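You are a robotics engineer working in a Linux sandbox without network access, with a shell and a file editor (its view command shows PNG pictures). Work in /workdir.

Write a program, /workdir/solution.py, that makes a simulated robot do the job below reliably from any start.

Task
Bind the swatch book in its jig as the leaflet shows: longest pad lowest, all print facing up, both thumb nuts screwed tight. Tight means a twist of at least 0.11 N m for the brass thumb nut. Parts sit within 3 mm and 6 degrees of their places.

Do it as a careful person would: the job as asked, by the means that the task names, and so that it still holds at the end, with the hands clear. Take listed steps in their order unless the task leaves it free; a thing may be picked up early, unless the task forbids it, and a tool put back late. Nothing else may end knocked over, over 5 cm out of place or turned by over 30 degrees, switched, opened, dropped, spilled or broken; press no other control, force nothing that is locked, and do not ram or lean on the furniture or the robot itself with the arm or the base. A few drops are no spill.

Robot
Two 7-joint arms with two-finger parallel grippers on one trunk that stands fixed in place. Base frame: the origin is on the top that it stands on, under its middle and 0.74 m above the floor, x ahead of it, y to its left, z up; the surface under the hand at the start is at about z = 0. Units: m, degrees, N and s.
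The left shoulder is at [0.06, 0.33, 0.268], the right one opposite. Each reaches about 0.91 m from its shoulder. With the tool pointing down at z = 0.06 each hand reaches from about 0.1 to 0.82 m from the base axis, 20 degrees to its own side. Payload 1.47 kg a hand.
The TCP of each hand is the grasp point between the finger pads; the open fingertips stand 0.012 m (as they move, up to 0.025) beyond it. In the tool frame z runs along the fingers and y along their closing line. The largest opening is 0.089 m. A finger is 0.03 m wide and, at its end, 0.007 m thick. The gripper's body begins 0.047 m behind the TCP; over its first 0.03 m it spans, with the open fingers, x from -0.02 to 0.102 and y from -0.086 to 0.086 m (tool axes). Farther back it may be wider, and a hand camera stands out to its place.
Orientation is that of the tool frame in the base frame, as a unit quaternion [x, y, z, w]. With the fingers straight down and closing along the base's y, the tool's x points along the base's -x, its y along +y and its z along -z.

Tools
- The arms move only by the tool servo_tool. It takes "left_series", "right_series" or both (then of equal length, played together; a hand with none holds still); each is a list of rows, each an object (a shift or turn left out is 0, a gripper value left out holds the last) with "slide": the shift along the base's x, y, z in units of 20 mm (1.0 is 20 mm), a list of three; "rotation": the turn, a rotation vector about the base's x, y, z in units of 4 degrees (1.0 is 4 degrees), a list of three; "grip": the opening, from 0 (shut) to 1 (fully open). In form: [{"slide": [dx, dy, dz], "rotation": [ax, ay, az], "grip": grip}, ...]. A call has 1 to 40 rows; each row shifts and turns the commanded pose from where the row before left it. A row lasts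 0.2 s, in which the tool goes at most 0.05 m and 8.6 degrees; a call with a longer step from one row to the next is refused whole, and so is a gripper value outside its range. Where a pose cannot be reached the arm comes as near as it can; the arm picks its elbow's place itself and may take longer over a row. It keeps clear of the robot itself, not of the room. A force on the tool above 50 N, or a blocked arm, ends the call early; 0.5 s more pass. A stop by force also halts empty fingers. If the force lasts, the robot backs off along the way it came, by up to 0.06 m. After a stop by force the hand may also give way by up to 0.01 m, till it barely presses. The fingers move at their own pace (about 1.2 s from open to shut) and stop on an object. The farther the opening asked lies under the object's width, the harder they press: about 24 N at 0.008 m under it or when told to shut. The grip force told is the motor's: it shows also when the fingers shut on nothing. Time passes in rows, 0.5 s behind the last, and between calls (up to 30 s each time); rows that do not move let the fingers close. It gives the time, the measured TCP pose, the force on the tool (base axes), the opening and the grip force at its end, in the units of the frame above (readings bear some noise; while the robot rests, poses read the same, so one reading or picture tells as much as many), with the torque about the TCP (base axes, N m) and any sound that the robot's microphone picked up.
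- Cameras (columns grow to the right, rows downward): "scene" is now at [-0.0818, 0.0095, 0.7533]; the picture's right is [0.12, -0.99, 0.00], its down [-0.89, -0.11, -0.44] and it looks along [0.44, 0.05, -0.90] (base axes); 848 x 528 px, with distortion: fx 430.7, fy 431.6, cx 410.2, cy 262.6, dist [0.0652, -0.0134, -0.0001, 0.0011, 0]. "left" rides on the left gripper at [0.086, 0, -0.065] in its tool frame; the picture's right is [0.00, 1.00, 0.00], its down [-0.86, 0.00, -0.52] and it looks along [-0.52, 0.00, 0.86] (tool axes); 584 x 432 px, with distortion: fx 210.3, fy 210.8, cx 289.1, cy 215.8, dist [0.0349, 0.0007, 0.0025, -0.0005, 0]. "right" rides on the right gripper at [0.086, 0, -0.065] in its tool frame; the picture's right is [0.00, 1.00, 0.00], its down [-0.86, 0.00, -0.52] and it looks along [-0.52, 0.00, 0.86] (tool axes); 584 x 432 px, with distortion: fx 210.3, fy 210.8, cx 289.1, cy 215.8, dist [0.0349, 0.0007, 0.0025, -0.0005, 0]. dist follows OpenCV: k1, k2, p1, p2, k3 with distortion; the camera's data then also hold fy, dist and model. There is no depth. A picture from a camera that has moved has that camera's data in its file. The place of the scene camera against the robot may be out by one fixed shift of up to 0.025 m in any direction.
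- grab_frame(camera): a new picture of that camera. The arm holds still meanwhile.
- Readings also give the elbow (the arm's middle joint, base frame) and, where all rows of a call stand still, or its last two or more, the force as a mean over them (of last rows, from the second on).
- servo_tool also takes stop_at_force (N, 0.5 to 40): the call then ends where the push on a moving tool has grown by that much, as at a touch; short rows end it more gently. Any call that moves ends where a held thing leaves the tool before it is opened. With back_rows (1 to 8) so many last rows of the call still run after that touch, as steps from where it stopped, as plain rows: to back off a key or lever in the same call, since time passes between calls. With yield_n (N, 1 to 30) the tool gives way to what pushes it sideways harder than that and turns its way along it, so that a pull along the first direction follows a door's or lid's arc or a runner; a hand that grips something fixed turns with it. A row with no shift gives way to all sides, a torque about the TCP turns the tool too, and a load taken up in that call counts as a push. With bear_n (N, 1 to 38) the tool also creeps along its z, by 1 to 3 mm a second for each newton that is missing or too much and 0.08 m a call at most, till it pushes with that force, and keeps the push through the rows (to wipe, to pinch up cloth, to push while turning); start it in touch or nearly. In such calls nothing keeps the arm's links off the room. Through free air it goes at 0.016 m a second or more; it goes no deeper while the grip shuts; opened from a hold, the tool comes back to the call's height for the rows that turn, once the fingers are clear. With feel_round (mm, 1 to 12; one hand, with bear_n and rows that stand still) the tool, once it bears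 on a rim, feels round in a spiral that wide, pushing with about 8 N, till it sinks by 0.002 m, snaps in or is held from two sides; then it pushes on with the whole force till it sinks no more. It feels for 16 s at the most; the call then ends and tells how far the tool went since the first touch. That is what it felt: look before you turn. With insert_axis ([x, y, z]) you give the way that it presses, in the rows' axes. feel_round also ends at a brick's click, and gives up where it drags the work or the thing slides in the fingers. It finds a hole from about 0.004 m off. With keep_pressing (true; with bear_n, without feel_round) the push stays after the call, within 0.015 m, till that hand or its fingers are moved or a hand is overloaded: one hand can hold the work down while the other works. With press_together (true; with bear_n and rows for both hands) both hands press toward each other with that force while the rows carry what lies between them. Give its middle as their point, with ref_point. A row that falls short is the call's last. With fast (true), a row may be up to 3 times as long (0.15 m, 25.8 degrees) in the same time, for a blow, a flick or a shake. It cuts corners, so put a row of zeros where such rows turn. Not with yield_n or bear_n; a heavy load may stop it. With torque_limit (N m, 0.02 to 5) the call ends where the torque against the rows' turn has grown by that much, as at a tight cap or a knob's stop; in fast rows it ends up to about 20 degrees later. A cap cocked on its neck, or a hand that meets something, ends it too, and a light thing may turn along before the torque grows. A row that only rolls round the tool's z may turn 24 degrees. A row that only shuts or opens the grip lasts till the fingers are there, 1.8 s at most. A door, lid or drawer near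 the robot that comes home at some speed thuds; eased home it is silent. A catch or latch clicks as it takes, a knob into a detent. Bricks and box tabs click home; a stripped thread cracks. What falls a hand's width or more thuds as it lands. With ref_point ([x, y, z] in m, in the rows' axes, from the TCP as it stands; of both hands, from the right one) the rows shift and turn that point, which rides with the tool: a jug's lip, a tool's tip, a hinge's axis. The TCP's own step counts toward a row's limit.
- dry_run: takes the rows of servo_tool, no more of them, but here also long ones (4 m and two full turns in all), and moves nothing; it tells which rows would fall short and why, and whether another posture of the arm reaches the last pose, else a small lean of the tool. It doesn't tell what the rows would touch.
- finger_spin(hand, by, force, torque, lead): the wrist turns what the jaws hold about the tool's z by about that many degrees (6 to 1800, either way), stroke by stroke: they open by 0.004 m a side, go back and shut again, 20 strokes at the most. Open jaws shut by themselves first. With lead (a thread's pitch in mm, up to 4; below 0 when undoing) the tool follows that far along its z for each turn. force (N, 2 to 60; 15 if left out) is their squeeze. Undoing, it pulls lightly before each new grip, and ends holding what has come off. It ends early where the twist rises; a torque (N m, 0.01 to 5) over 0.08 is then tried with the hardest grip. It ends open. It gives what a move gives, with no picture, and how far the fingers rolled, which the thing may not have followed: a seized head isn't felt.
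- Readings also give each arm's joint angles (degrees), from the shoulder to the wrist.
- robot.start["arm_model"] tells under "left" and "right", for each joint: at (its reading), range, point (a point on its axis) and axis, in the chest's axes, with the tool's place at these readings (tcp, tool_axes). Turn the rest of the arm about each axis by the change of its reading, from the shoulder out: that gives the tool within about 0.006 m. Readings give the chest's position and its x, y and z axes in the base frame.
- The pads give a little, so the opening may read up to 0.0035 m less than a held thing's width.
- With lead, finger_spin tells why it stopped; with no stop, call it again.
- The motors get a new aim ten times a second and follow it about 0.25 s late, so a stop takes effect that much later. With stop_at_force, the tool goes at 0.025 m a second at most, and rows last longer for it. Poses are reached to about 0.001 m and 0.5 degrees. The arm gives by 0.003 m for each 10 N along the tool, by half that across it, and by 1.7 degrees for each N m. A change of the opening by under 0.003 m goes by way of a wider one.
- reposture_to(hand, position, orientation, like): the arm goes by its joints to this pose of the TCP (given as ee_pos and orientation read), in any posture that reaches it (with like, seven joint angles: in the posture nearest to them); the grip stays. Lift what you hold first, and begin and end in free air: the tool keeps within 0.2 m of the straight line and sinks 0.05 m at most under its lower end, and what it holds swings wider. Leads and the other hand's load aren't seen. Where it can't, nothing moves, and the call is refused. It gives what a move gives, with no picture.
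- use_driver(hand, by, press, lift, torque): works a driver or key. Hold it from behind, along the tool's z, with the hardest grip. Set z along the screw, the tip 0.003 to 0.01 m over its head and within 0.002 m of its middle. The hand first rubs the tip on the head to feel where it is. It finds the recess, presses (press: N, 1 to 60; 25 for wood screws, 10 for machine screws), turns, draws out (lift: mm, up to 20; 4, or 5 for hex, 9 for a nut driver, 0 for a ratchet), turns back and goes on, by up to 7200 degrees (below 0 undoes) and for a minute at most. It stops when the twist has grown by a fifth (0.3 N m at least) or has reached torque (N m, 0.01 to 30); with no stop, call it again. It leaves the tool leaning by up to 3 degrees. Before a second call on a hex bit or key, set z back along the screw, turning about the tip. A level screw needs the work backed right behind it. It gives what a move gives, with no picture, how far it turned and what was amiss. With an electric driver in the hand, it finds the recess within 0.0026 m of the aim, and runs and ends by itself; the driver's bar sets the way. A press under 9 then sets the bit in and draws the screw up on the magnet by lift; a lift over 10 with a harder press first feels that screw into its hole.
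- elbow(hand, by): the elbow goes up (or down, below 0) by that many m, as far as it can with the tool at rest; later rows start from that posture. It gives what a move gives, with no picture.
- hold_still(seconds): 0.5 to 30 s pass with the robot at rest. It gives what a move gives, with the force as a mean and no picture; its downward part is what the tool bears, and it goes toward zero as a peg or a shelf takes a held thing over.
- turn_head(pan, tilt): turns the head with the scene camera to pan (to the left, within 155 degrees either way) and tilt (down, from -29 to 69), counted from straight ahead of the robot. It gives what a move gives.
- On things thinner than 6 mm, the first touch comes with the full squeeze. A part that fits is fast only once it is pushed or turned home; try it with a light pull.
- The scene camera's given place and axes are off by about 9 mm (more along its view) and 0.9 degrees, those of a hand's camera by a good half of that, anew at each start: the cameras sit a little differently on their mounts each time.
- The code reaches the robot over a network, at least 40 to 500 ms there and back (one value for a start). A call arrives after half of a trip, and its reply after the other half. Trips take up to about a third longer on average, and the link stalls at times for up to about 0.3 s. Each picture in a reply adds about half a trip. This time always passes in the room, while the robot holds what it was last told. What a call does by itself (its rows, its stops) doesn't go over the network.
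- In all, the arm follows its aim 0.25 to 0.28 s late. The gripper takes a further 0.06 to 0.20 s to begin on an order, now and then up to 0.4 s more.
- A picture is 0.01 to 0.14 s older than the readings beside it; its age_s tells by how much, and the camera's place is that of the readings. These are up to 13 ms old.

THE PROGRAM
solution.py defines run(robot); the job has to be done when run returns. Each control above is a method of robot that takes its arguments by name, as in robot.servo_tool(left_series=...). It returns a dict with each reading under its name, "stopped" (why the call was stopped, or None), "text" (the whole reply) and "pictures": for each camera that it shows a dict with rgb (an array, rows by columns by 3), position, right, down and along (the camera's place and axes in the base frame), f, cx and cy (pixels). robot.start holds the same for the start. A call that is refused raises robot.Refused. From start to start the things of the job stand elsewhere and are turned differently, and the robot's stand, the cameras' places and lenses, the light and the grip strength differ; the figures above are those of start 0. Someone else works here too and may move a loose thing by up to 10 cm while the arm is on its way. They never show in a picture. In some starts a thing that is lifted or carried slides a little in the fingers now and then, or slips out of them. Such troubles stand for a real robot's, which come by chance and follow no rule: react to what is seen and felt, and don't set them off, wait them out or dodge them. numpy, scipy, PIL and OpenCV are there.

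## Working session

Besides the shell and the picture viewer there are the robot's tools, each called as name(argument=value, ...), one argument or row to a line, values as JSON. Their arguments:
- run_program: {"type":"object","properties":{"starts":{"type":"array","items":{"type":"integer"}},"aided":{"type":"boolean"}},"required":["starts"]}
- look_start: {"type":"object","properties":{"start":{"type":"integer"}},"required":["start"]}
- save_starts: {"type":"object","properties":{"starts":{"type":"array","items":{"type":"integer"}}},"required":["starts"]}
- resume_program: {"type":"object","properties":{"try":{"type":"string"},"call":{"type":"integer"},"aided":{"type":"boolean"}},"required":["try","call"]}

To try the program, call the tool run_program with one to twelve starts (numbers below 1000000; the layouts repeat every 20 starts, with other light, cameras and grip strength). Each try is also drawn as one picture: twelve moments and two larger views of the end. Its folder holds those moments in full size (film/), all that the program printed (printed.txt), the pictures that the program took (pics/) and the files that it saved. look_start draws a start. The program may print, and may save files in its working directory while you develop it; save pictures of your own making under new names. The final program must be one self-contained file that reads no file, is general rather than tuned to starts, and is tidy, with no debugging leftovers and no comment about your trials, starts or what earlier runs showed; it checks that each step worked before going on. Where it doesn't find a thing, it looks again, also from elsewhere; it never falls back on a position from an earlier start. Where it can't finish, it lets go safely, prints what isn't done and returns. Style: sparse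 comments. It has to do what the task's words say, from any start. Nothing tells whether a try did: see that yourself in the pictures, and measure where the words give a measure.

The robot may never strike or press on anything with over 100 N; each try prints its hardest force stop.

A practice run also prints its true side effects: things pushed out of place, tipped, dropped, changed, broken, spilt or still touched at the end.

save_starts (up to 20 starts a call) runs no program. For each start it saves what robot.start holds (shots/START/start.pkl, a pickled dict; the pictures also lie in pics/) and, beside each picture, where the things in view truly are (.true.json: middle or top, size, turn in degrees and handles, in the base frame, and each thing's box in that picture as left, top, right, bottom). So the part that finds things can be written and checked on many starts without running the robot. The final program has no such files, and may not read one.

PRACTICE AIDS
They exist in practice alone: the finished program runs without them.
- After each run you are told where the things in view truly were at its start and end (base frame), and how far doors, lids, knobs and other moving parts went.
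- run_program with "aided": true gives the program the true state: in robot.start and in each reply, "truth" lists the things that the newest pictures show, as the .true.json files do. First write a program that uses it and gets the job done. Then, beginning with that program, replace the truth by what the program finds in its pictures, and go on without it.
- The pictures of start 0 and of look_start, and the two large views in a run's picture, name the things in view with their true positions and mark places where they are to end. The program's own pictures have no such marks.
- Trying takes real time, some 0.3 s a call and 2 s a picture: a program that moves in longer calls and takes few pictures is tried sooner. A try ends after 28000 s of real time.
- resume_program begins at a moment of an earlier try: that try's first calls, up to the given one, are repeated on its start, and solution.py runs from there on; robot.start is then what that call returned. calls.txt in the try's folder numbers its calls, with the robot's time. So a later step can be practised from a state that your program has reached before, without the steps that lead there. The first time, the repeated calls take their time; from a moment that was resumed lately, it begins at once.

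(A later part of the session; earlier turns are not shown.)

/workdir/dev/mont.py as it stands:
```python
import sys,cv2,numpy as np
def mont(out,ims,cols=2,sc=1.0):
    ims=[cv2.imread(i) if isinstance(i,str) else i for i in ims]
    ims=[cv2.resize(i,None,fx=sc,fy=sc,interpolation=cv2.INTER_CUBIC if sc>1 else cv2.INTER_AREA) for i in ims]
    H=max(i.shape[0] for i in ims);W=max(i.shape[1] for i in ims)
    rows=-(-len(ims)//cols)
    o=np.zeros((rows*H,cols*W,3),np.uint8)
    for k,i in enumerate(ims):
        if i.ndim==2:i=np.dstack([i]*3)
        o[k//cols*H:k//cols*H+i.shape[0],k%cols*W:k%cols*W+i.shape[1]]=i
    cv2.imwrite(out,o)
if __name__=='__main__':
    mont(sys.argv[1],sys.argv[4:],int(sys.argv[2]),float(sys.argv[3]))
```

run_program(
  starts=[0],
  aided=true,
)

```text
start 0: the program ran to its end; ended at 123 s after 84 calls; force stops 0; side effects: sb purple is still touched; picture: runs/004_start0/film.png
truly, at the start (base frame, m): purple card pad middle [0.244, -0.213, 0.014], turned -71.0 degrees; blue card pad middle [0.421, 0.391, 0.014], turned -99.0 degrees; green card pad middle [0.244, 0.421, 0.014], turned -99.0 degrees; yellow card pad middle [0.329, -0.184, 0.014], turned -71.0 degrees; orange card pad middle [0.332, 0.406, 0.014], turned -99.0 degrees; pink card pad middle [0.159, -0.243, 0.014], turned -71.0 degrees; front cover middle [0.428, 0.129, 0.014], turned -90.0 degrees; brass thumb nut middle [0.304, 0.303, 0.007], turned -125.0 degrees; brass thumb nut middle [0.464, -0.026, 0.007], turned -40.0 degrees; card rest middle [0.332, 0.406, 0.006], turned -99.0 degrees; leaflet middle [0.663, 0.054, 0.133], turned -87.0 degrees; cover board carton middle [0.7, 0.51, 0.045], turned -88.0 degrees; cover rest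 middle [0.428, 0.129, 0.006], turned -90.0 degrees; back cover middle [0.31, 0.07, 0.028], turned -90.0 degrees
truly, at the end (base frame, m): purple card pad middle [0.309, 0.072, 0.054], turned -90.0 degrees; blue card pad middle [0.421, 0.391, 0.014], turned -99.0 degrees; green card pad middle [0.244, 0.421, 0.014], turned -99.0 degrees; yellow card pad middle [0.329, -0.184, 0.014], turned -71.0 degrees; orange card pad middle [0.332, 0.406, 0.014], turned -99.0 degrees; pink card pad middle [0.159, -0.243, 0.014], turned -71.0 degrees; front cover middle [0.428, 0.129, 0.014], turned -90.0 degrees; brass thumb nut middle [0.304, 0.303, 0.007], turned -125.0 degrees; brass thumb nut middle [0.464, -0.026, 0.007], turned -40.0 degrees; back cover middle [0.31, 0.07, 0.028], turned -90.0 degrees; cover rest middle [0.428, 0.129, 0.006], turned -90.0 degrees; card rest middle [0.244, -0.213, 0.006], turned -71.0 degrees; card rest middle [0.332, 0.406, 0.006], turned -99.0 degrees; leaflet middle [0.663, 0.054, 0.133], turned -87.0 degrees; cover board carton middle [0.7, 0.51, 0.045], turned -88.0 degrees
0.24  0.16] [42.2, 12.0, 17.2, 125.5, -5.3, 43.0, -27.3] [0.2, -0.3, 0.0] 
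right go [0.31 0.08 0.1 ] d [ 3.8  1.9 -0.1] err [0.4 0.4 0.5] [ 0.08 -0.08  0.16] [42.0, 12.7, 17.0, 124.6, -5.4, 43.3, -27.6] [-0.5, 0.0, 0.2] 
right go [0.303  0.0793 0.0963] d [-7.  -0.7 -3.7] err [0.1 0.8 0. ] [ 0.08 -0.24  0.16] [42.4, 12.5, 17.3, 125.7, -5.6, 42.3, -26.7] [0.4, 0.5, -0.1] 
right go [0.31 0.08 0.1 ] d [7.  0.7 3.7] err [ 0.8  0.2 -0.1] [ 0.08 -0.08  0.16] [41.9, 12.7, 17.0, 124.6, -5.5, 43.1, -27.6] [0.3, -0.1, -0.4] 
right go [0.3078 0.0784 0.0991] d [-2.2 -1.6 -0.9] err [0.4 0.2 0.3] [ 0.08 -0.08  0.16] [42.0, 12.3, 17.1, 125.2, -5.4, 42.9, -27.5] [-0.7, 0.7, -0.8] 
right go [0.31 0.08 0.1 ] d [2.2 1.6 0.9] err [0.7 0.5 0.4] [ 0.08 -0.08  0.16] [41.9, 12.7, 17.1, 124.6, -5.5, 43.2, -27.5] [0.3, 0.0, -0.2] 
[0.3105 0.0805 0.1002]
right go [ 0.244 -0.213  0.1  ] d [-66. -83.  50.] err [-1.2  1.   1. ] [ 0.19 -0.13 -0.2 ] [34.2, -44.8, -1.9, 175.6, -1.7, 48.9, -74.8] [-0.1, 0.1, 0.0] 
right go [ 0.244  -0.213   0.0325] d [  0.    0.  -67.5] err [-1.3  0.2  1.3] [-0.09  0.07 -0.29] [34.1, -25.2, -2.3, 179.4, -2.3, 26.0, -74.6] [0.3, -0.6, 0.2] 
grip 0.5 0.0577 23.9 [0.3, 0.5, 0.2] [0.2428, -0.2127, 0.0341]
right go [ 0.244 -0.213  0.09 ] d [ 0.   0.  57.5] err [-0.2  0.   1.2] [-0.09  0.07 -0.29] [34.1, -42.3, -2.3, 176.2, -2.2, 46.2, -74.8] [0.1, -0.2, -1.0] 
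right go [0.31  0.073 0.09 ] d [ 66. 286.   0.] err [-0.4  0.1  1.9] [ 0.   -0.32  0.16] [44.2, 12.4, 14.3, 126.4, -5.0, 41.5, -28.3] [0.1, 0.6, -0.4] 
right go [0.31  0.073 0.072] d [  0.   0. -18.] err [-0.6  0.3  2.1] [ 0.   -0.16 -0.  ] [44.3, 14.6, 14.1, 127.0, -5.7, 38.9, -27.6] [-1.0, 1.2, -0.4] 
time_s: 122.0
left_ee_pos: [0.4, 0.5003, 0.2995]
left_orientation: [0.0, 1.0, 0.0, 0.0]
left_contact_force: [-0.5, 0.0, -0.9]
left_torque: [0.01, -0.01, -0.02]
left_finger_gap: 0.089
left_grasp_force: 0.0
left_joint angles: [-42.9, -19.8, 13.9, 124.4, 4.9, 74.9, 149.0]
left_elbow: [0.0316, 0.2883, 0.5628]
right_ee_pos: [0.3094, 0.0733, 0.0741]
right_orientation: [0.707, 0.707, 0.001, 0.001]
right_contact_force: [-1.0, 1.2, -0.4]
right_torque: [-0.01, 0.0, -0.01]
right_finger_gap: 0.0577
right_grasp_force: 24.4
right_joint angles: [44.3, 14.6, 14.1, 127.0, -5.7, 38.9, -27.6]
right_elbow: [0.1399, -0.2383, 0.5392]
right joints allow a turn about the tool's z of: [210.0, -180.0]
chest position: [0.0001, -0.0002, 0.268]
chest axes: [[1.0, 0.0, 0.0], [0.0, 1.0, 0.0], [0.0, 0.0, 1.0]]
head pan, tilt: [6.9, 63.8]
```

```bash
cd /workdir/runs/004_start0; head -36 printed.txt | sed 's/right go \[[^]]*\]//' | cut -c1-130; python3 -c "
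import sys;sys.path.insert(0,'/workdir/dev')
from mont import *
mont('/workdir/v/a.png',['pur1.png','pur2.png','pur4.png','pur5.png'],2,1.3)
ims=[]
for f,(x,y) in [('cal00',(292,100)),('cal01',(292,200)),('cal09',(292,215)),('cal08',(292,190))]:
    i=cv2.imread(f+'.png'); ims.append(i[max(0,y-55):y+55,x-80:x+80])
mont('/workdir/v/b.png',ims,2,4)
"
```

```text
left go [0.4 0.5 0.3] d [-40.2  68.7  59.5] err [ 0.   0.1 -0.4] [-0.11 -0.11  0.  ] [-42.9, -19.9, 13.9, 124.5, 5.0, 74.9, 148.9]
 d [-152.7   91.9 -247.2] err [0.3 1.2 0.2] [ 0.   -0.16 -0.  ] [43.1, 12.8, 16.0, 124.4, -5.3, 43.3, -27.5] [-0.5, 0.1, 0.9] 
 d [0. 0. 5.] err [0.  0.7 0.6] [ 0.16 -0.16  0.16] [42.9, 12.0, 16.2, 124.3, -4.9, 44.0, -27.9] [-0.2, -0.5, -0.7] 
 d [ 0.  0. -5.] err [ 0.4  1.  -0.2] [ 0.08 -0.08  0.16] [43.0, 12.8, 16.1, 124.5, -5.2, 43.2, -27.7] [0.1, -0.6, 0.1] 
 d [0. 0. 5.] err [1.2 0.7 0.4] [ 0.08 -0.08  0.16] [42.8, 12.2, 16.2, 124.2, -4.9, 44.0, -28.0] [-0.2, 0.4, 0.0] 
 d [ 0.  0. -5.] err [ 0.2  1.  -0.1] [ 0.08 -0.24  0.16] [42.9, 12.7, 16.1, 124.5, -5.2, 43.1, -27.7] [0.4, -0.5, 0.3] 
 d [0. 0. 5.] err [ 0.4  0.7 -0. ] [ 0.08 -0.08  0.16] [42.8, 12.1, 16.2, 124.4, -4.9, 43.9, -27.9] [0.3, 0.2, 0.6] 
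 d [ 0.  0. -5.] err [0.3 0.8 0.3] [ 0.16 -0.16  0.16] [42.9, 12.7, 16.2, 124.6, -5.2, 43.1, -27.7] [0.5, 0.3, 1.4] 
 d [0. 0. 5.] err [-0.2  0.2 -0. ] [ 0.08 -0.08  0.16] [42.7, 12.0, 16.3, 124.5, -4.9, 43.9, -27.9] [0.2, 0.8, -0.4] 
 d [ 0.  0. -5.] err [0.4 0.9 0.2] [ 0.08 -0.08  0.16] [42.8, 12.7, 16.2, 124.5, -5.2, 43.2, -27.7] [0.2, -0.8, 0.7] 
 d [0. 0. 5.] err [ 0.1  0.6 -0.6] [ 0.08 -0.08  0.16] [42.7, 12.2, 16.3, 124.4, -5.0, 43.8, -27.8] [-1.0, 0.0, 1.1] 
 d [ 0.  0. -5.] err [ 0.2  0.7 -0.1] [ 0.08 -0.08  0.16] [42.8, 12.7, 16.3, 124.5, -5.2, 43.2, -27.7] [0.6, 0.0, -0.3] 
 d [0. 0. 5.] err [ 0.5 -0.1 -0.2] [ 0.08 -0.08  0.16] [42.6, 12.1, 16.3, 124.5, -5.0, 43.8, -27.9] [-0.1, 0.1, 0.4] 
 d [ 0.  0. -5.] err [ 0.1  0.3 -0.6] [ 0.08 -0.08  0.16] [42.7, 12.8, 16.3, 124.6, -5.3, 43.0, -27.6] [0.4, -0.1, 0.7] 
 d [0. 0. 5.] err [ 0.6  0.8 -0.4] [ 0.08 -0.08  0.16] [42.6, 12.2, 16.4, 124.4, -5.0, 43.9, -27.8] [0.2, 0.3, 0.6] 
 d [ 0.  0. -5.] err [0.3 0.7 0. ] [ 0.08 -0.08  0.16] [42.7, 12.7, 16.3, 124.6, -5.3, 43.2, -27.7] [0.7, 0.7, -0.8] 
 d [ 0.  0. 20.] err [ 0.1  0.3 -0.1] [ 0.08 -0.24  0.16] [42.3, 10.5, 16.8, 123.7, -4.2, 46.1, -28.4] [-1.3, -0.9, -0.1] 
 d [  0.   0. -20.] err [ 0.5  0.6 -0.5] [ 0.08 -0.08  0.16] [42.5, 12.8, 16.5, 124.6, -5.4, 43.1, -27.6] [-0.5, -0.3, 0.1] 
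 d [ 0.  0. 20.] err [ 0.3  1.2 -0. ] [ 0.16 -0.16  0.16] [42.2, 10.6, 16.9, 123.5, -4.3, 46.2, -28.3] [0.1, -0.4, 0.3] 
 d [  0.   0. -20.] err [0.4 0.7 0.2] [ 0.08 -0.08  0.16] [42.3, 12.7, 16.7, 124.6, -5.4, 43.2, -27.6] [0.1, -0.4, -0.8] 
 d [ 0.  0. 20.] err [0.6 0.4 0.3] [ 0.16 -0.16  0.16] [41.9, 10.5, 17.1, 123.6, -4.3, 46.2, -28.4] [-0.3, 0.2, -0.2] 
 d [  0.   0. -20.] err [0.2 0.6 0. ] [ 0.08 -0.08  0.16] [42.2, 12.8, 16.9, 124.6, -5.5, 43.2, -27.5] [0.3, 0.4, -0.3] 
 d [ 0.4 -0.4  1.9] err [-0.2  1.   0.2] [ 0.08 -0.08  0.16] [42.1, 12.5, 16.9, 124.5, -5.3, 43.5, -27.6] [-0.4, 0.5, 0.2] 
 d [-0.4  0.4 -1.9] err [ 0.3  0.6 -0.4] [ 0.08 -0.08  0.16] [42.2, 12.8, 16.9, 124.6, -5.5, 43.2, -27.5] [-0.1, 0.2, -0.7] 
 d [ 0.3 -1.6  1.1] err [-0.2  1.  -0.3] [ 0.08 -0.08  0.16] [42.0, 12.4, 16.9, 124.8, -5.3, 43.3, -27.7] [0.5, 0.2, -0.1] 
 d [-0.3  1.6 -1.1] err [0.1 0.9 0.3] [ 0.08 -0.08  0.16] [42.1, 12.8, 16.9, 124.5, -5.5, 43.2, -27.5] [-0.3, -0.3, -0.4] 
 d [ 3.9  2.8 -2.1] err [ 0.5  1.  -0.2] [ 0.08 -0.08  0.16] [42.1, 13.8, 16.7, 123.5, -5.8, 43.2, -27.5] [0.1, -0.5, 1.0] 
 d [-3.9 -2.8  2.1] err [0.  0.5 0. ] [ 0.08 -0.24  0.16] [42.1, 12.8, 17.0, 124.6, -5.5, 43.1, -27.5] [-0.1, -0.5, -0.2] 
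 d [-3.8 -1.9  0.1] err [-0.4  0.6  0.7] [ 0.08 -0.24  0.16] [42.2, 12.0, 17.2, 125.5, -5.3, 43.0, -27.3] [0.2, -0.3, 0.0] 
 d [ 3.8  1.9 -0.1] err [0.4 0.4 0.5] [ 0.08 -0.08  0.16] [42.0, 12.7, 17.0, 124.6, -5.4, 43.3, -27.6] [-0.5, 0.0, 0.2] 
 d [-7.  -0.7 -3.7] err [0.1 0.8 0. ] [ 0.08 -0.24  0.16] [42.4, 12.5, 17.3, 125.7, -5.6, 42.3, -26.7] [0.4, 0.5, -0.1] 
 d [7.  0.7 3.7] err [ 0.8  0.2 -0.1] [ 0.08 -0.08  0.16] [41.9, 12.7, 17.0, 124.6, -5.5, 43.1, -27.6] [0.3, -0.1, -0.4] 
 d [-2.2 -1.6 -0.9] err [0.4 0.2 0.3] [ 0.08 -0.08  0.16] [42.0, 12.3, 17.1, 125.2, -5.4, 42.9, -27.5] [-0.7, 0.7, -0.8] 
 d [2.2 1.6 0.9] err [0.7 0.5 0.4] [ 0.08 -0.08  0.16] [41.9, 12.7, 17.1, 124.6, -5.5, 43.2, -27.5] [0.3, 0.0, -0.2] 
[0.3105 0.0805 0.1002]
 d [-66. -83.  50.] err [-1.2  1.   1. ] [ 0.19 -0.13 -0.2 ] [34.2, -44.8, -1.9, 175.6, -1.7, 48.9, -74.8] [-0.1, 0.1, 0.0] 
```

View /workdir/v/a.png

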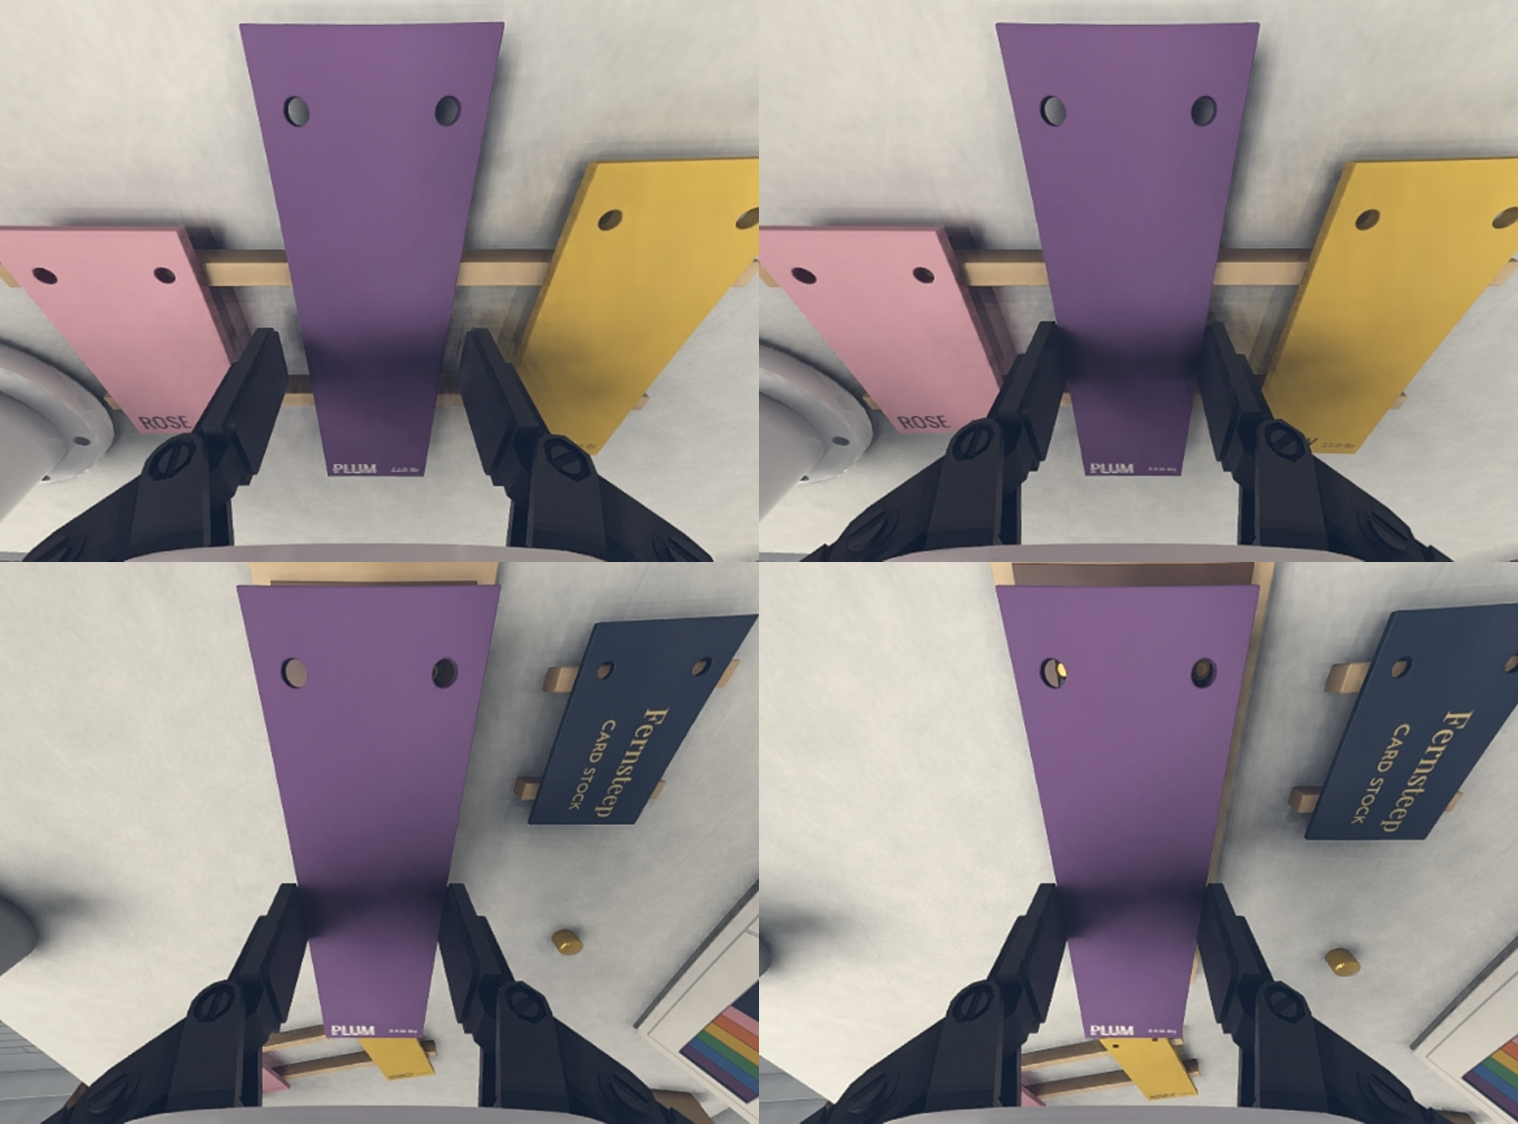

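View /workdir/v/b.png

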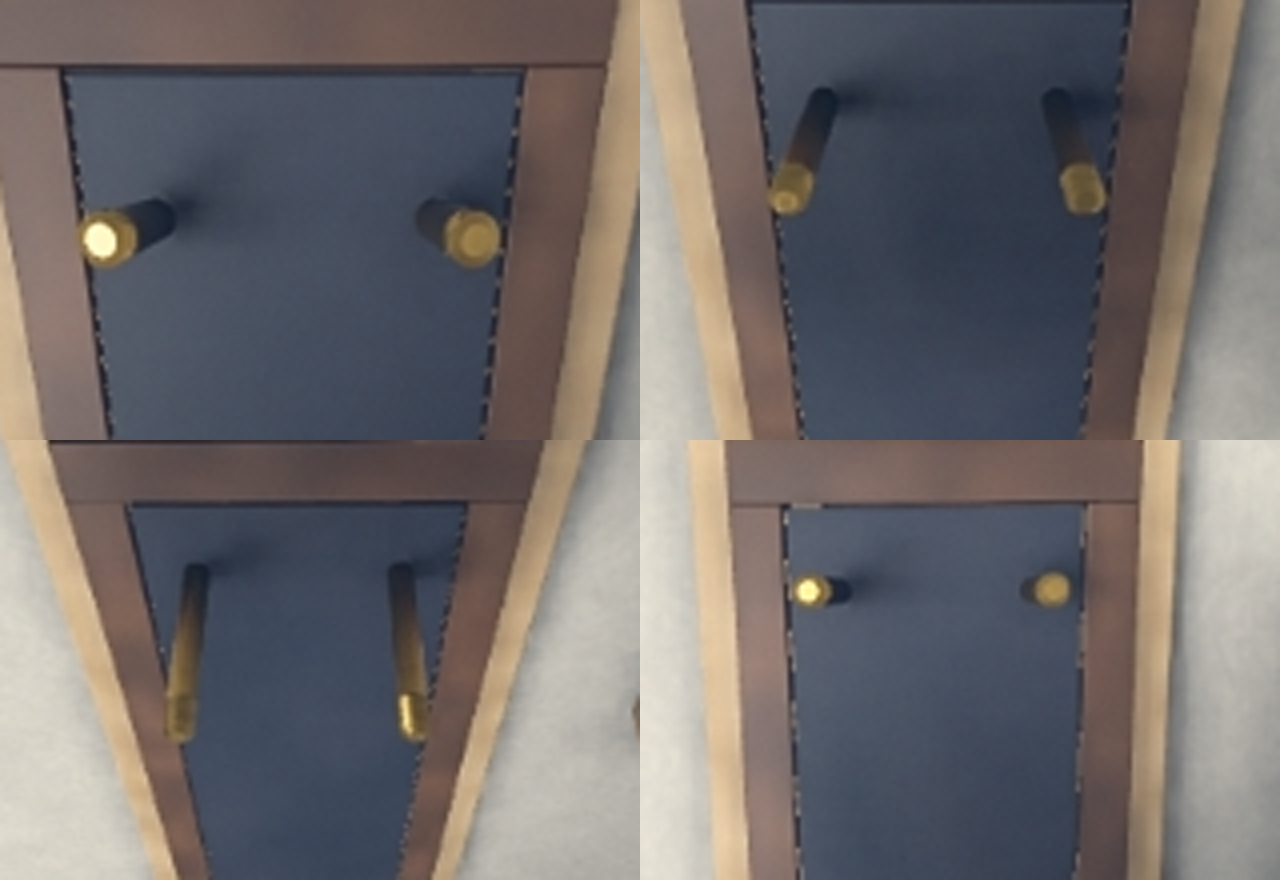

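```bash
cd /workdir; python3 - <<'EOF'
import pickle,glob,numpy as np
from scipy.spatial.transform import Rotation as Rot
np.set_printoptions(suppress=True,linewidth=200,precision=4)
for f in sorted(glob.glob('runs/004_start0/*.pkl'))[::3]:
    cam,r,last=pickle.load(open(f,'rb'));p=r['pictures'][cam]
    R=Rot.from_quat(last[cam+'_orientation']).as_matrix()
    C=np.array([p['right'],p['down'],p['along']]).T
    print(f[-9:],R.T@(p['position']-last[cam+'_ee_pos']),Rot.from_matrix(R.T@C).as_euler('xyz',degrees=True),p['age_s'])
for s in range(0,20,2):
    d=pickle.load(open(f'shots/{s}/start.pkl','rb'))
    for cam in ['left','right']:
        p=d['pictures'][cam];R=Rot.from_quat(d[cam+'_orientation']).as_matrix();C=np.array([p['right'],p['down'],p['along']]).T
        print(s,cam,R.T@(p['position']-d[cam+'_ee_pos']),Rot.from_matrix(R.T@C).as_euler('xyz',degrees=True),p['f'],p['fy'],p['cx'],p['cy'],p['dist'][:2],p['rgb'].shape[:2],d['pictures']['scene']['position'],d['pictures']['scene']['f'])
EOF
```

```text
cal00.pkl [ 0.0859  0.0002 -0.065 ] [-31.1008  -0.1019  90.0059] 0.095
cal03.pkl [ 0.0862 -0.0004 -0.0644] [-31.1799  -0.0239  89.9953] 0.106
cal06.pkl [ 0.0859 -0.0002 -0.0648] [-31.1888   0.0464  89.9089] 0.121
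cal09.pkl [ 0.0862 -0.001  -0.0645] [-31.1449  -0.0231  89.9087] 0.112
/pur0.pkl [ 0.0861 -0.0004 -0.0644] [-31.2989  -0.2079  90.0308] 0.099
/pur3.pkl [ 0.0856 -0.0006 -0.0651] [-31.0995   0.0295  89.9323] 0.104
yel00.pkl [ 0.0861 -0.0007 -0.0642] [-31.3305  -0.045   89.9741] 0.099
yel03.pkl [ 0.0861  0.0002 -0.0645] [-31.2137   0.0138  89.8519] 0.121
0 left [ 0.0871 -0.0002 -0.0638] [-31.118    0.0096  89.9671] 210.3 210.8 289.1 215.8 [0.0349 0.0007] (432, 584) [-0.0818  0.0095  0.7533] 430.7
0 right [ 0.0867 -0.0005 -0.0647] [-31.1308  -0.0015  89.9608] 210.3 210.8 289.1 215.8 [0.0349 0.0007] (432, 584) [-0.0818  0.0095  0.7533] 430.7
2 left [ 0.0858  0.0006 -0.0633] [-31.1259  -0.0171  89.9182] 210.3 210.8 289.1 215.8 [0.0349 0.0007] (432, 584) [-0.078  -0.0093  0.7563] 306.2
2 right [ 0.0864  0.0005 -0.0648] [-31.118   -0.0335  89.9105] 210.3 210.8 289.1 215.8 [0.0349 0.0007] (432, 584) [-0.078  -0.0093  0.7563] 306.2
4 left [ 0.0871 -0.0003 -0.0636] [-31.0925  -0.045   89.9937] 210.3 210.8 289.1 215.8 [0.0349 0.0007] (432, 584) [-0.0767  0.0083  0.7573] 422.8
4 right [ 0.0865 -0.0004 -0.0648] [-31.0288  -0.0367  90.1392] 210.3 210.8 289.1 215.8 [0.0349 0.0007] (432, 584) [-0.0767  0.0083  0.7573] 422.8
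6 left [ 0.0854  0.0003 -0.0636] [-31.0925  -0.0272  89.9022] 210.3 210.8 289.1 215.8 [0.0349 0.0007] (432, 584) [-0.0863 -0.0221  0.7519] 373.8
6 right [ 0.0857  0.0007 -0.0646] [-31.118   -0.0292  89.9215] 210.3 210.8 289.1 215.8 [0.0349 0.0007] (432, 584) [-0.0863 -0.0221  0.7519] 373.8
8 left [ 0.0863 -0.0005 -0.0641] [-31.1387  -0.0041  89.9577] 210.3 210.8 289.1 215.8 [0.0349 0.0007] (432, 584) [-0.079  -0.0002  0.7551] 386.3
8 right [ 0.0873 -0.0006 -0.0639] [-31.1308  -0.0215  89.8789] 210.3 210.8 289.1 215.8 [0.0349 0.0007] (432, 584) [-0.079  -0.0002  0.7551] 386.3
10 left [ 0.0866  0.001  -0.0643] [-31.118   -0.0115  90.1143] 210.3 210.8 289.1 215.8 [0.0349 0.0007] (432, 584) [-0.0759  0.0093  0.7581] 408.8
10 right [ 0.0866  0.0002 -0.0649] [-31.1053  -0.0623  90.0974] 210.3 210.8 289.1 215.8 [0.0349 0.0007] (432, 584) [-0.0759  0.0093  0.7581] 408.8
12 left [ 0.0861  0.0006 -0.064 ] [-31.0846  -0.0358  90.0504] 210.3 210.8 289.1 215.8 [0.0349 0.0007] (432, 584) [-0.0788  0.002   0.7552] 307.9
12 right [ 0.0865  0.0004 -0.0646] [-31.0719  -0.0339  90.0339] 210.3 210.8 289.1 215.8 [0.0349 0.0007] (432, 584) [-0.0788  0.002   0.7552] 307.9
14 left [ 0.0872  0.0007 -0.0637] [-31.1976   0.0122  90.0334] 210.3 210.8 289.1 215.8 [0.0349 0.0007] (432, 584) [-0.0896 -0.0371  0.7539] 307.7
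14 right [ 0.087   0.0001 -0.0647] [-31.2025   0.0175  90.0319] 210.3 210.8 289.1 215.8 [0.0349 0.0007] (432, 584) [-0.0896 -0.0371  0.7539] 307.7
16 left [ 0.0864  0.0007 -0.0639] [-31.0925  -0.002   89.9515] 210.3 210.8 289.1 215.8 [0.0349 0.0007] (432, 584) [-0.0799 -0.0122  0.755 ] 417.7
16 right [ 0.0863  0.0007 -0.0648] [-31.0319  -0.0417  90.0029] 210.3 210.8 289.1 215.8 [0.0349 0.0007] (432, 584) [-0.0799 -0.0122  0.755 ] 417.7
18 left [ 0.0865  0.0006 -0.064 ] [-31.1371   0.0284  90.0172] 210.3 210.8 289.1 215.8 [0.0349 0.0007] (432, 584) [-0.0824 -0.0139  0.7534] 347.4
18 right [ 0.0865  0.0002 -0.0646] [-31.1514  -0.017   89.9859] 210.3 210.8 289.1 215.8 [0.0349 0.0007] (432, 584) [-0.0824 -0.0139  0.7534] 347.4
```

```bash
cd /workdir; cat > dev/cam.py <<'EOF'
class View:
    """A picture with its camera; mount corrects the camera's place (m) and turn (rad) in its own axes."""

    def __init__(self, pic, mount=np.zeros(6)):
        self.pic = pic
        u, _, vt = np.linalg.svd(np.array([pic['right'], pic['down'], pic['along']], float).T)
        self.given = np.array(pic['position'], float), u @ vt
        self.K = np.array([[pic['f'], 0, pic['cx']], [0, pic.get('fy', pic['f']), pic['cy']], [0, 0, 1.0]])
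        self.dist = np.array(pic.get('dist', np.zeros(5)), float)
        self.height, self.width = pic['rgb'].shape[:2]
        self.remount(mount)

    def remount(self, mount):
        p, R = self.given
        self.p, self.R = p + R @ mount[:3], R @ Rot.from_rotvec(mount[3:6]).as_matrix()

    def project(self, points):
        c = (np.asarray(points) - self.p) @ self.R
        z = np.maximum(c[..., 2], 1e-3)
        x, y = np.clip(c[..., 0] / z, -1.9, 1.9), np.clip(c[..., 1] / z, -1.9, 1.9)
        k1, k2, p1, p2, k3 = self.dist
        r2 = x * x + y * y
        g = 1 + r2 * (k1 + r2 * (k2 + r2 * k3))
        xd = x * g + 2 * p1 * x * y + p2 * (r2 + 2 * x * x)
        yd = y * g + p1 * (r2 + 2 * y * y) + 2 * p2 * x * y
        return np.stack([self.K[0, 0] * xd + self.K[0, 2], self.K[1, 1] * yd + self.K[1, 2]], -1)

    def on_plane(self, pixels, z):
        xy = cv2.undistortPoints(np.asarray(pixels, float).reshape(-1, 1, 2), self.K, self.dist).reshape(-1, 2)
        rays = np.c_[xy, np.ones(len(xy))] @ self.R.T
        return self.p + rays * ((z - self.p[2]) / np.minimum(rays[:, 2], -1e-3))[:, None]
EOF
python3 - <<'EOF'
import pickle,json,numpy as np,cv2
from scipy.spatial.transform import Rotation as Rot
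exec(open('dev/cam.py').read())
np.set_printoptions(suppress=True,linewidth=200,precision=2)
from collections import defaultdict
S=defaultdict(list); W=[]
for s in range(20):
    d=pickle.load(open(f'shots/{s}/start.pkl','rb'))
    for cam in ['scene','left','right']:
        v=View(d['pictures'][cam]); im=d['pictures'][cam]['rgb'].astype(np.float32)
        g=im.reshape(-1,3); b=g.mean(1); ok=(g.max(1)-g.min(1)<0.25*b)&(b>np.percentile(b,60))
        w=np.median(g[ok],0); W.append((cam,*w))
        hsv=cv2.cvtColor(im/w,cv2.COLOR_RGB2HSV)
        for t in json.load(open(f'shots/{s}/pics/000_{cam}.true.json'))['things']:
            n=t['name']
            if 'rest' in n or n=='leaflet':continue
            c=np.array(t['centre']);c[2]=0.011 if n=='back cover' else t['foot_top_z'][1]
            u,vv=v.project(c).round().astype(int)
            if not(t['box'][0]+2<u<t['box'][2]-2 and t['box'][1]+2<vv<t['box'][3]-2 and 3<vv<im.shape[0]-3 and 3<u<im.shape[1]-3):continue
            S[n].append(np.median(hsv[vv-1:vv+2,u-1:u+2].reshape(-1,3),0))
            if n=='back cover' and cam!='scene':
                for nm,dx in (('rim',.035),('board',.045)):
                    u,vv=v.project(c+[dx,0,0]).round().astype(int)
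                    if 0<vv<im.shape[0] and 0<u<im.shape[1]: S[nm].append(hsv[vv,u])
for n,a in S.items():
    a=np.array(a);print(n[:14].ljust(14),len(a),*[np.percentile(a[:,k],[5,15,50,85,95]) for k in range(3)])
W=np.array([w[1:] for w in W]);print(W.min(0),W.max(0),np.percentile(W[:,0]/W[:,2],[0,50,100]))
EOF
```

```text
Traceback (most recent call last):
  File "<stdin>", line 19, in <module>
KeyError: 'box'
```

```bash
cd /workdir; cat > dev/stats.py <<'EOF'
import pickle,json,numpy as np,cv2
from scipy.spatial.transform import Rotation as Rot
exec(open('dev/cam.py').read())
np.set_printoptions(suppress=True,linewidth=200,precision=2)
from collections import defaultdict
S=defaultdict(list); W=[]
for s in range(20):
    d=pickle.load(open(f'shots/{s}/start.pkl','rb'))
    for cam in ['scene','left','right']:
        v=View(d['pictures'][cam]); im=d['pictures'][cam]['rgb'].astype(np.float32)
        g=im.reshape(-1,3); b=g.mean(1); ok=(g.max(1)-g.min(1)<0.25*b)&(b>np.percentile(b,60))
        w=np.median(g[ok],0); W.append((cam,*w))
        hsv=cv2.cvtColor(im/w,cv2.COLOR_RGB2HSV)
        for t in json.load(open(f'shots/{s}/pics/000_{cam}.true.json'))['things']:
            n=t['name']
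            if 'rest' in n or n=='leaflet' or 'box' not in t:continue
            c=np.array(t['centre']);c[2]=0.011 if n=='back cover' else t['foot_top_z'][1]
            u,vv=v.project(c).round().astype(int)
            if not(t['box'][0]+2<u<t['box'][2]-2 and t['box'][1]+2<vv<t['box'][3]-2 and 3<vv<im.shape[0]-3 and 3<u<im.shape[1]-3):continue
            S[n].append(np.median(hsv[vv-1:vv+2,u-1:u+2].reshape(-1,3),0))
            if n=='back cover' and cam!='scene':
                for nm,dx in (('rim',.035),('board',.045)):
                    u,vv=v.project(c+[dx,0,0]).round().astype(int)
                    if 0<vv<im.shape[0] and 0<u<im.shape[1]: S[nm].append(hsv[vv,u])
for n,a in S.items():
    a=np.array(a);print(n[:14].ljust(14),len(a),*[np.percentile(a[:,k],[5,15,50,85,95]) for k in range(3)])
W=np.array([w[1:] for w in W]);print(W.min(0),W.max(0),np.percentile(W[:,0]/W[:,2],[0,50,100]))
EOF
python3 dev/stats.py; python3 -c "
import sys,pickle;sys.path.insert(0,'/workdir/dev')
from mont import *
mont('/workdir/v/a.png',[pickle.load(open(f'shots/{s}/start.pkl','rb'))['pictures']['right' if s%2 else 'left']['rgb'][:260,:,::-1] for s in range(2,17)],3,0.9)"
```

```text
purple card pa 34 [267.1  267.81 269.84 271.82 272.64] [0.33 0.34 0.34 0.35 0.35] [0.53 0.55 0.58 0.63 0.64]
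blue card pad  53 [214.38 214.52 214.88 215.61 216.44] [0.53 0.55 0.56 0.57 0.57] [0.7  0.77 0.84 0.9  0.92]
yellow card pa 40 [40.79 41.29 42.11 43.43 43.92] [0.53 0.55 0.56 0.57 0.57] [0.86 0.89 0.94 1.01 1.02]
orange card pa 44 [15.25 16.91 19.1  20.36 21.16] [0.42 0.53 0.56 0.56 0.57] [0.73 0.79 0.98 1.06 1.09]
pink card pad  25 [334.81 336.9  339.67 341.45 343.07] [0.22 0.23 0.24 0.25 0.25] [0.77 0.81 0.9  0.99 1.01]
front cover    58 [ 44.79 215.21 218.66 220.57 221.85] [0.05 0.11 0.31 0.38 0.4 ] [0.4  0.41 0.45 0.53 0.59]
cover board ca 41 [167.74 173.35 183.34 217.53 220.63] [0.06 0.12 0.14 0.18 0.28] [0.36 0.54 0.65 0.74 0.85]
back cover     49 [218.02 218.25 219.6  220.93 221.52] [0.29 0.32 0.35 0.4  0.41] [0.42 0.43 0.49 0.53 0.56]
brass thumb nu 24 [37.53 38.68 39.74 41.76 42.98] [0.35 0.39 0.43 0.49 0.51] [0.54 0.59 0.68 0.8  0.89]
rim            29 [  2.77   6.56  13.11  35.05 302.97] [0.15 0.18 0.23 0.26 0.28] [0.49 0.52 0.55 0.7  0.9 ]
board          29 [ 17.83  29.04  33.    39.66 214.54] [0.02 0.07 0.21 0.26 0.26] [0.55 0.61 0.95 1.04 1.08]
green card pad 32 [148.07 149.18 150.8  155.13 158.06] [0.32 0.37 0.38 0.39 0.4 ] [0.53 0.6  0.68 0.74 0.77]
binding post c 2 [29.35 29.53 30.19 30.84 31.03] [0.28 0.28 0.28 0.28 0.28] [0.74 0.74 0.76 0.78 0.78]
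[154. 152. 144.] [224. 217. 209.] [0.92 1.04 1.17]
```

View /workdir/v/a.png

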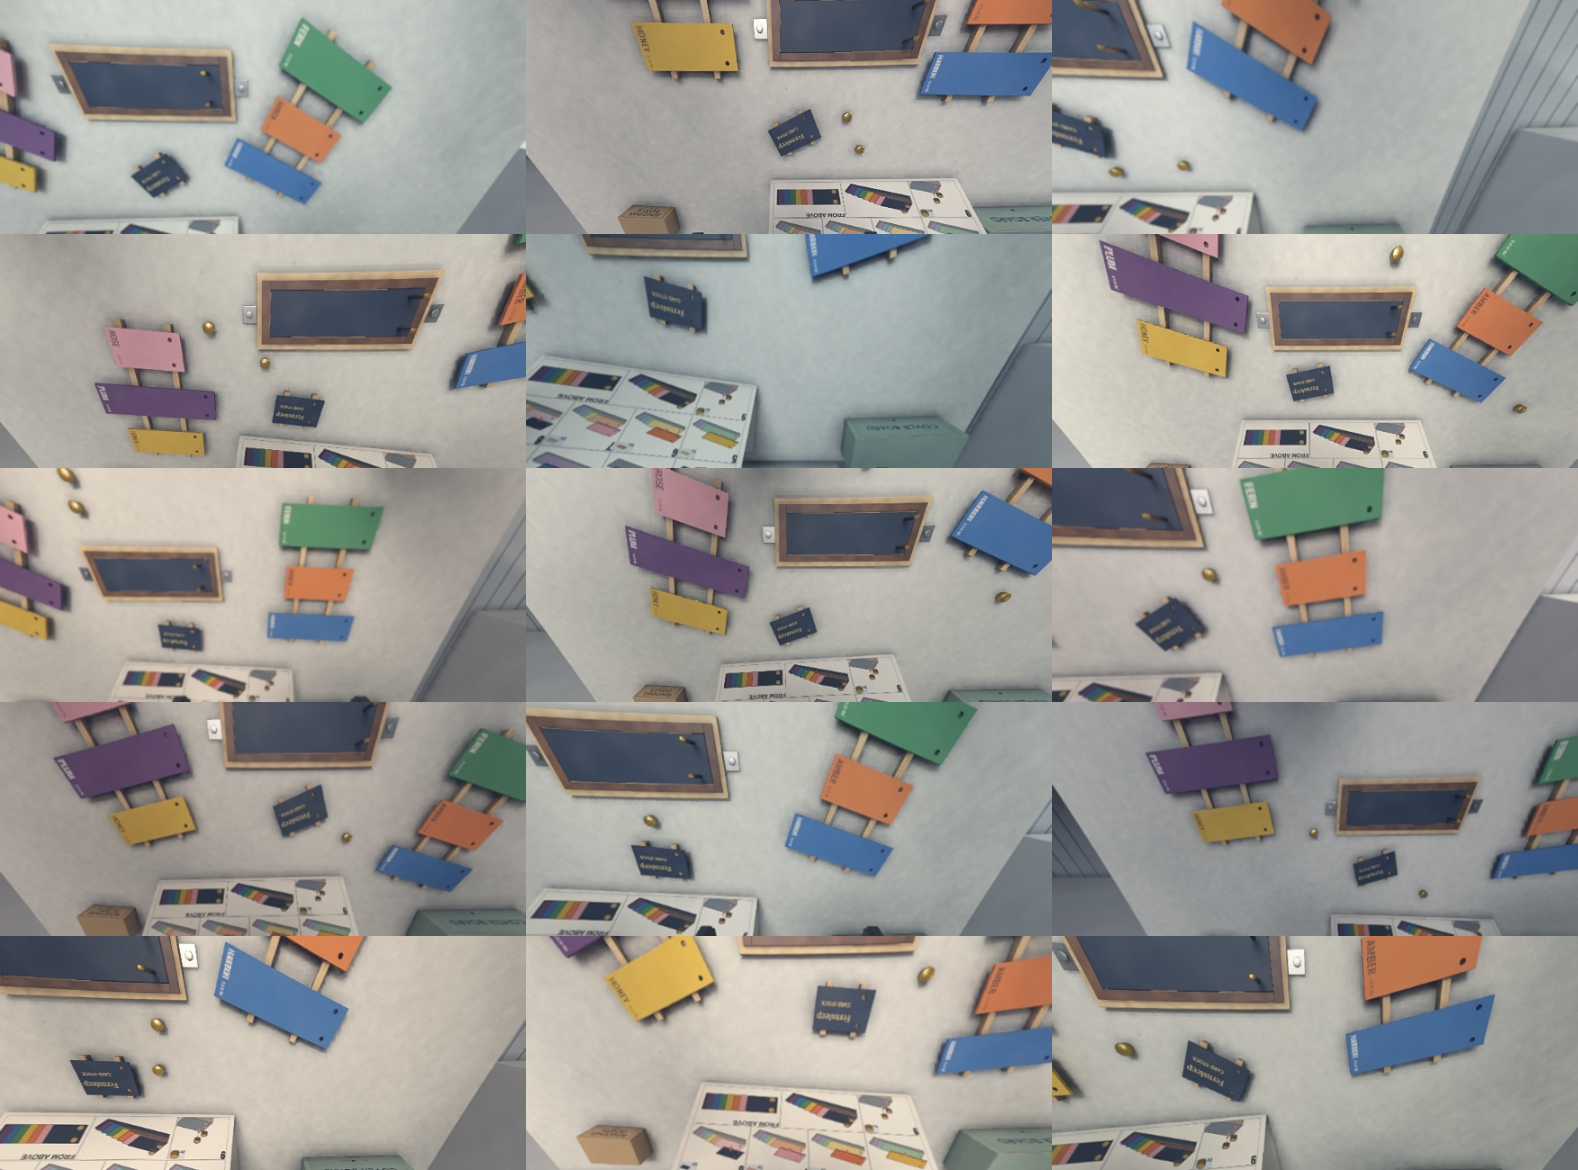

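```bash
cd /workdir; cat > dev/ba0.py <<'EOF'
import pickle,glob,numpy as np,cv2
from scipy.spatial.transform import Rotation as Rot
from scipy.optimize import least_squares
exec(open('dev/cam.py').read())
np.set_printoptions(suppress=True,linewidth=200,precision=3)
def sample(img,uv): return cv2.remap(img,uv[...,0].astype(np.float32),uv[...,1].astype(np.float32),cv2.INTER_CUBIC,borderMode=cv2.BORDER_REPLICATE)
def edges(v,uv,n,reach):
    img=cv2.GaussianBlur(v.pic['rgb'].astype(np.float32),(0,0),0.6)
    t=np.arange(-reach-1,reach+1.01,0.25)
    pr=sample(img,uv[:,None]+t[None,:,None]*n[:,None])
    g=np.linalg.norm(pr[:,4:]-pr[:,:-4],axis=2);t=t[2:-2]
    pk=(g[:,1:-1]>=g[:,:-2])&(g[:,1:-1]>g[:,2:])&(g[:,1:-1]>0.4*g.max(1)[:,None])&(g[:,1:-1]>5)
    k=pk.argmax(1)+1;i=np.arange(len(k))
    a,b,c=g[i,k-1],g[i,k],g[i,k+1]
    off=t[k]+0.25*0.5*(a-c)/np.minimum(a-2*b+c,-1e-6)
    ok=pk.any(1)&(uv[:,0]>5)&(uv[:,0]<v.width-5)&(uv[:,1]>5)&(uv[:,1]<255)
    return uv+off[:,None]*n,ok
def model(g,L):
    e,h,r,w,dl=g
    P=[];N=[];K=[]
    for x in np.linspace(e-L-dl+.003,e-.003,30):
        for s in(-1,1):P.append([x,s*w,0]);N.append([0,s,0]);K.append(0)
    for y in np.linspace(-.026,.026,14):
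        P.append([e,y,0]);N.append([1,0,0]);K.append(1);P.append([e-L-dl,y,0]);N.append([-1,0,0]);K.append(2)
    for s in(-1,1):
        for a in np.arange(24)/24*2*np.pi:
            d=np.array([np.cos(a),np.sin(a),0]);P.append([0,s*h,0]+r*d);N.append(-d);K.append(3)
    return np.array(P),np.array(N,float),np.array(K)
def load(pat,tcp):
    V=[]
    for f in sorted(glob.glob(pat)):
        cam,r,last=pickle.load(open(f,'rb'));p=dict(r['pictures'][cam])
        if tcp:
            R=Rot.from_quat(last[cam+'_orientation']).as_matrix()
            C=R@Rot.from_euler('xyz',[-31.12,0,90],degrees=True).as_matrix()
            p['position']=last[cam+'_ee_pos']+R@[.086,0,-.065];p['right'],p['down'],p['along']=C.T
        V.append(View(p))
    return V
def solve(V,L,c,yaw,z,holes=True,x0=None):
    g0=np.array([.017,.018,.0032,.029,0])
    R0=Rot.from_euler('z',yaw,degrees=True).as_matrix();p0=np.array([*c,z])+R0[:,0]*(L/2-.017)
    x=np.zeros(17)
    if x0 is not None:x[:6]=x0
    def world(x):
        P,N,K=model(g0+x[12:],L);R=Rot.from_rotvec(x[9:12]).as_matrix()@R0
        return P@R.T+p0+x[6:9],N@R.T,K
    for reach in [12,9,6,4,3,2,2,2]:
        M=[];P,N,K=world(x)
        for v in V:
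            v.remount(x[:6]);uv=v.project(P);T=np.cross(N,[0,0,1]);tt=v.project(P+T*1e-4)-uv
            n=np.c_[tt[:,1],-tt[:,0]];n/=np.linalg.norm(n,axis=1)[:,None];n*=np.sign(((v.project(P+N*1e-4)-uv)*n).sum(1))[:,None]
            m,ok=edges(v,uv,n,reach)
            if holes: ok&=(K==3)&(reach<5)|(K<3)&((((v.p-P)*N).sum(1)<0)|(reach>5))
            else: ok&=K<3
            M.append((m,n,ok))
        def res(x):
            P,N,K=world(x);o=[]
            for v,(m,n,ok) in zip(V,M):
                v.remount(x[:6]);o.append(((v.project(P)-m)*n).sum(1)[ok])
            return np.concatenate(o+[x[:3]/.02,x[3:6]/.03,x[12:]/(.0001 if reach>5 else .01),[x[8]/.001]])
        s=least_squares(res,x,loss='soft_l1',f_scale=0.3,x_scale=1e-3);x=s.x
    print('mount',x[:3]*1e3,np.degrees(x[3:6]),'origin',(p0+x[6:9])*1e3,np.degrees(x[9:12]),'geom',(g0+x[12:])*1e3,'mad',np.median(np.abs(s.fun)),'rms',np.sqrt(np.mean(np.minimum(s.fun**2,1))),len(s.fun))
    print(' centre',(p0+x[6:9]-R0[:,0]*(L/2-(g0+x[12:])[0]))*1e3)
    return x
if __name__=='__main__':
  for tcp in (0,1):
    x=solve(load('runs/004_start0/yel*.pkl',tcp),.147,(.329,-.184),109,.0165)
    solve(load('runs/004_start0/cal*.pkl',tcp),.21,(.31,.07),90,.011,False,x[:6])
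    solve(load('runs/004_start0/pur[01].pkl',tcp),.204,(.244,-.213),109,.0165,True,x[:6])
EOF
python3 dev/ba0.py
```

```text
mount [1.847 0.337 0.994] [-0.718 -0.139  0.   ] origin [ 309.893 -130.562   16.939] [ 0.    -0.2   -0.085] geom [ 16.01   18.974   3.169  28.804 -10.718] mad 0.1281380803075291 rms 0.235366906841277 536
 centre [ 328.61  -184.92    16.939]
mount [2.115 0.287 1.385] [-0.566 -0.275  0.103] origin [309.467 157.105  10.949] [ 0.18  -0.362 -0.1  ] geom [16.984 18.     3.2   28.635  0.68 ] mad 0.2116752847823284 rms 0.4735023910753214 649
 centre [309.467  69.089  10.949]
mount [-0.004 -0.408  0.674] [-0.691 -0.029 -0.022] origin [ 213.413 -132.666   16.502] [-0.085  0.073 -0.013] geom [15.889 18.96   3.23  28.729 -0.003] mad 0.096824570299959 rms 0.21672833891415139 206
 centre [ 241.448 -214.085   16.502]
mount [ 1.502 -0.259  1.291] [-0.802  0.004 -0.298] origin [ 310.218 -129.911   16.953] [-0.156 -0.079  0.253] geom [ 15.667  18.971   3.163  28.781 -11.388] mad 0.19599293242808852 rms 0.32987239413836844 536
 centre [ 329.047 -184.593   16.953]
mount [ 2.548  0.737 -0.213] [-0.488 -0.487  0.262] origin [309.909 157.703  11.922] [-0.169 -0.679 -0.334] geom [16.917 18.     3.2   28.714  0.627] mad 0.35193890836256664 rms 0.5358772778250486 649
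 centre [309.909  69.62   11.922]
mount [-0.067 -0.257  0.372] [-0.829 -0.078 -0.06 ] origin [ 214.12  -132.431   16.502] [-0.259  0.165 -0.004] geom [15.977 19.07   3.249 28.889  0.003] mad 0.11211146041786564 rms 0.22401794154791996 206
 centre [ 242.127 -213.768   16.502]
```

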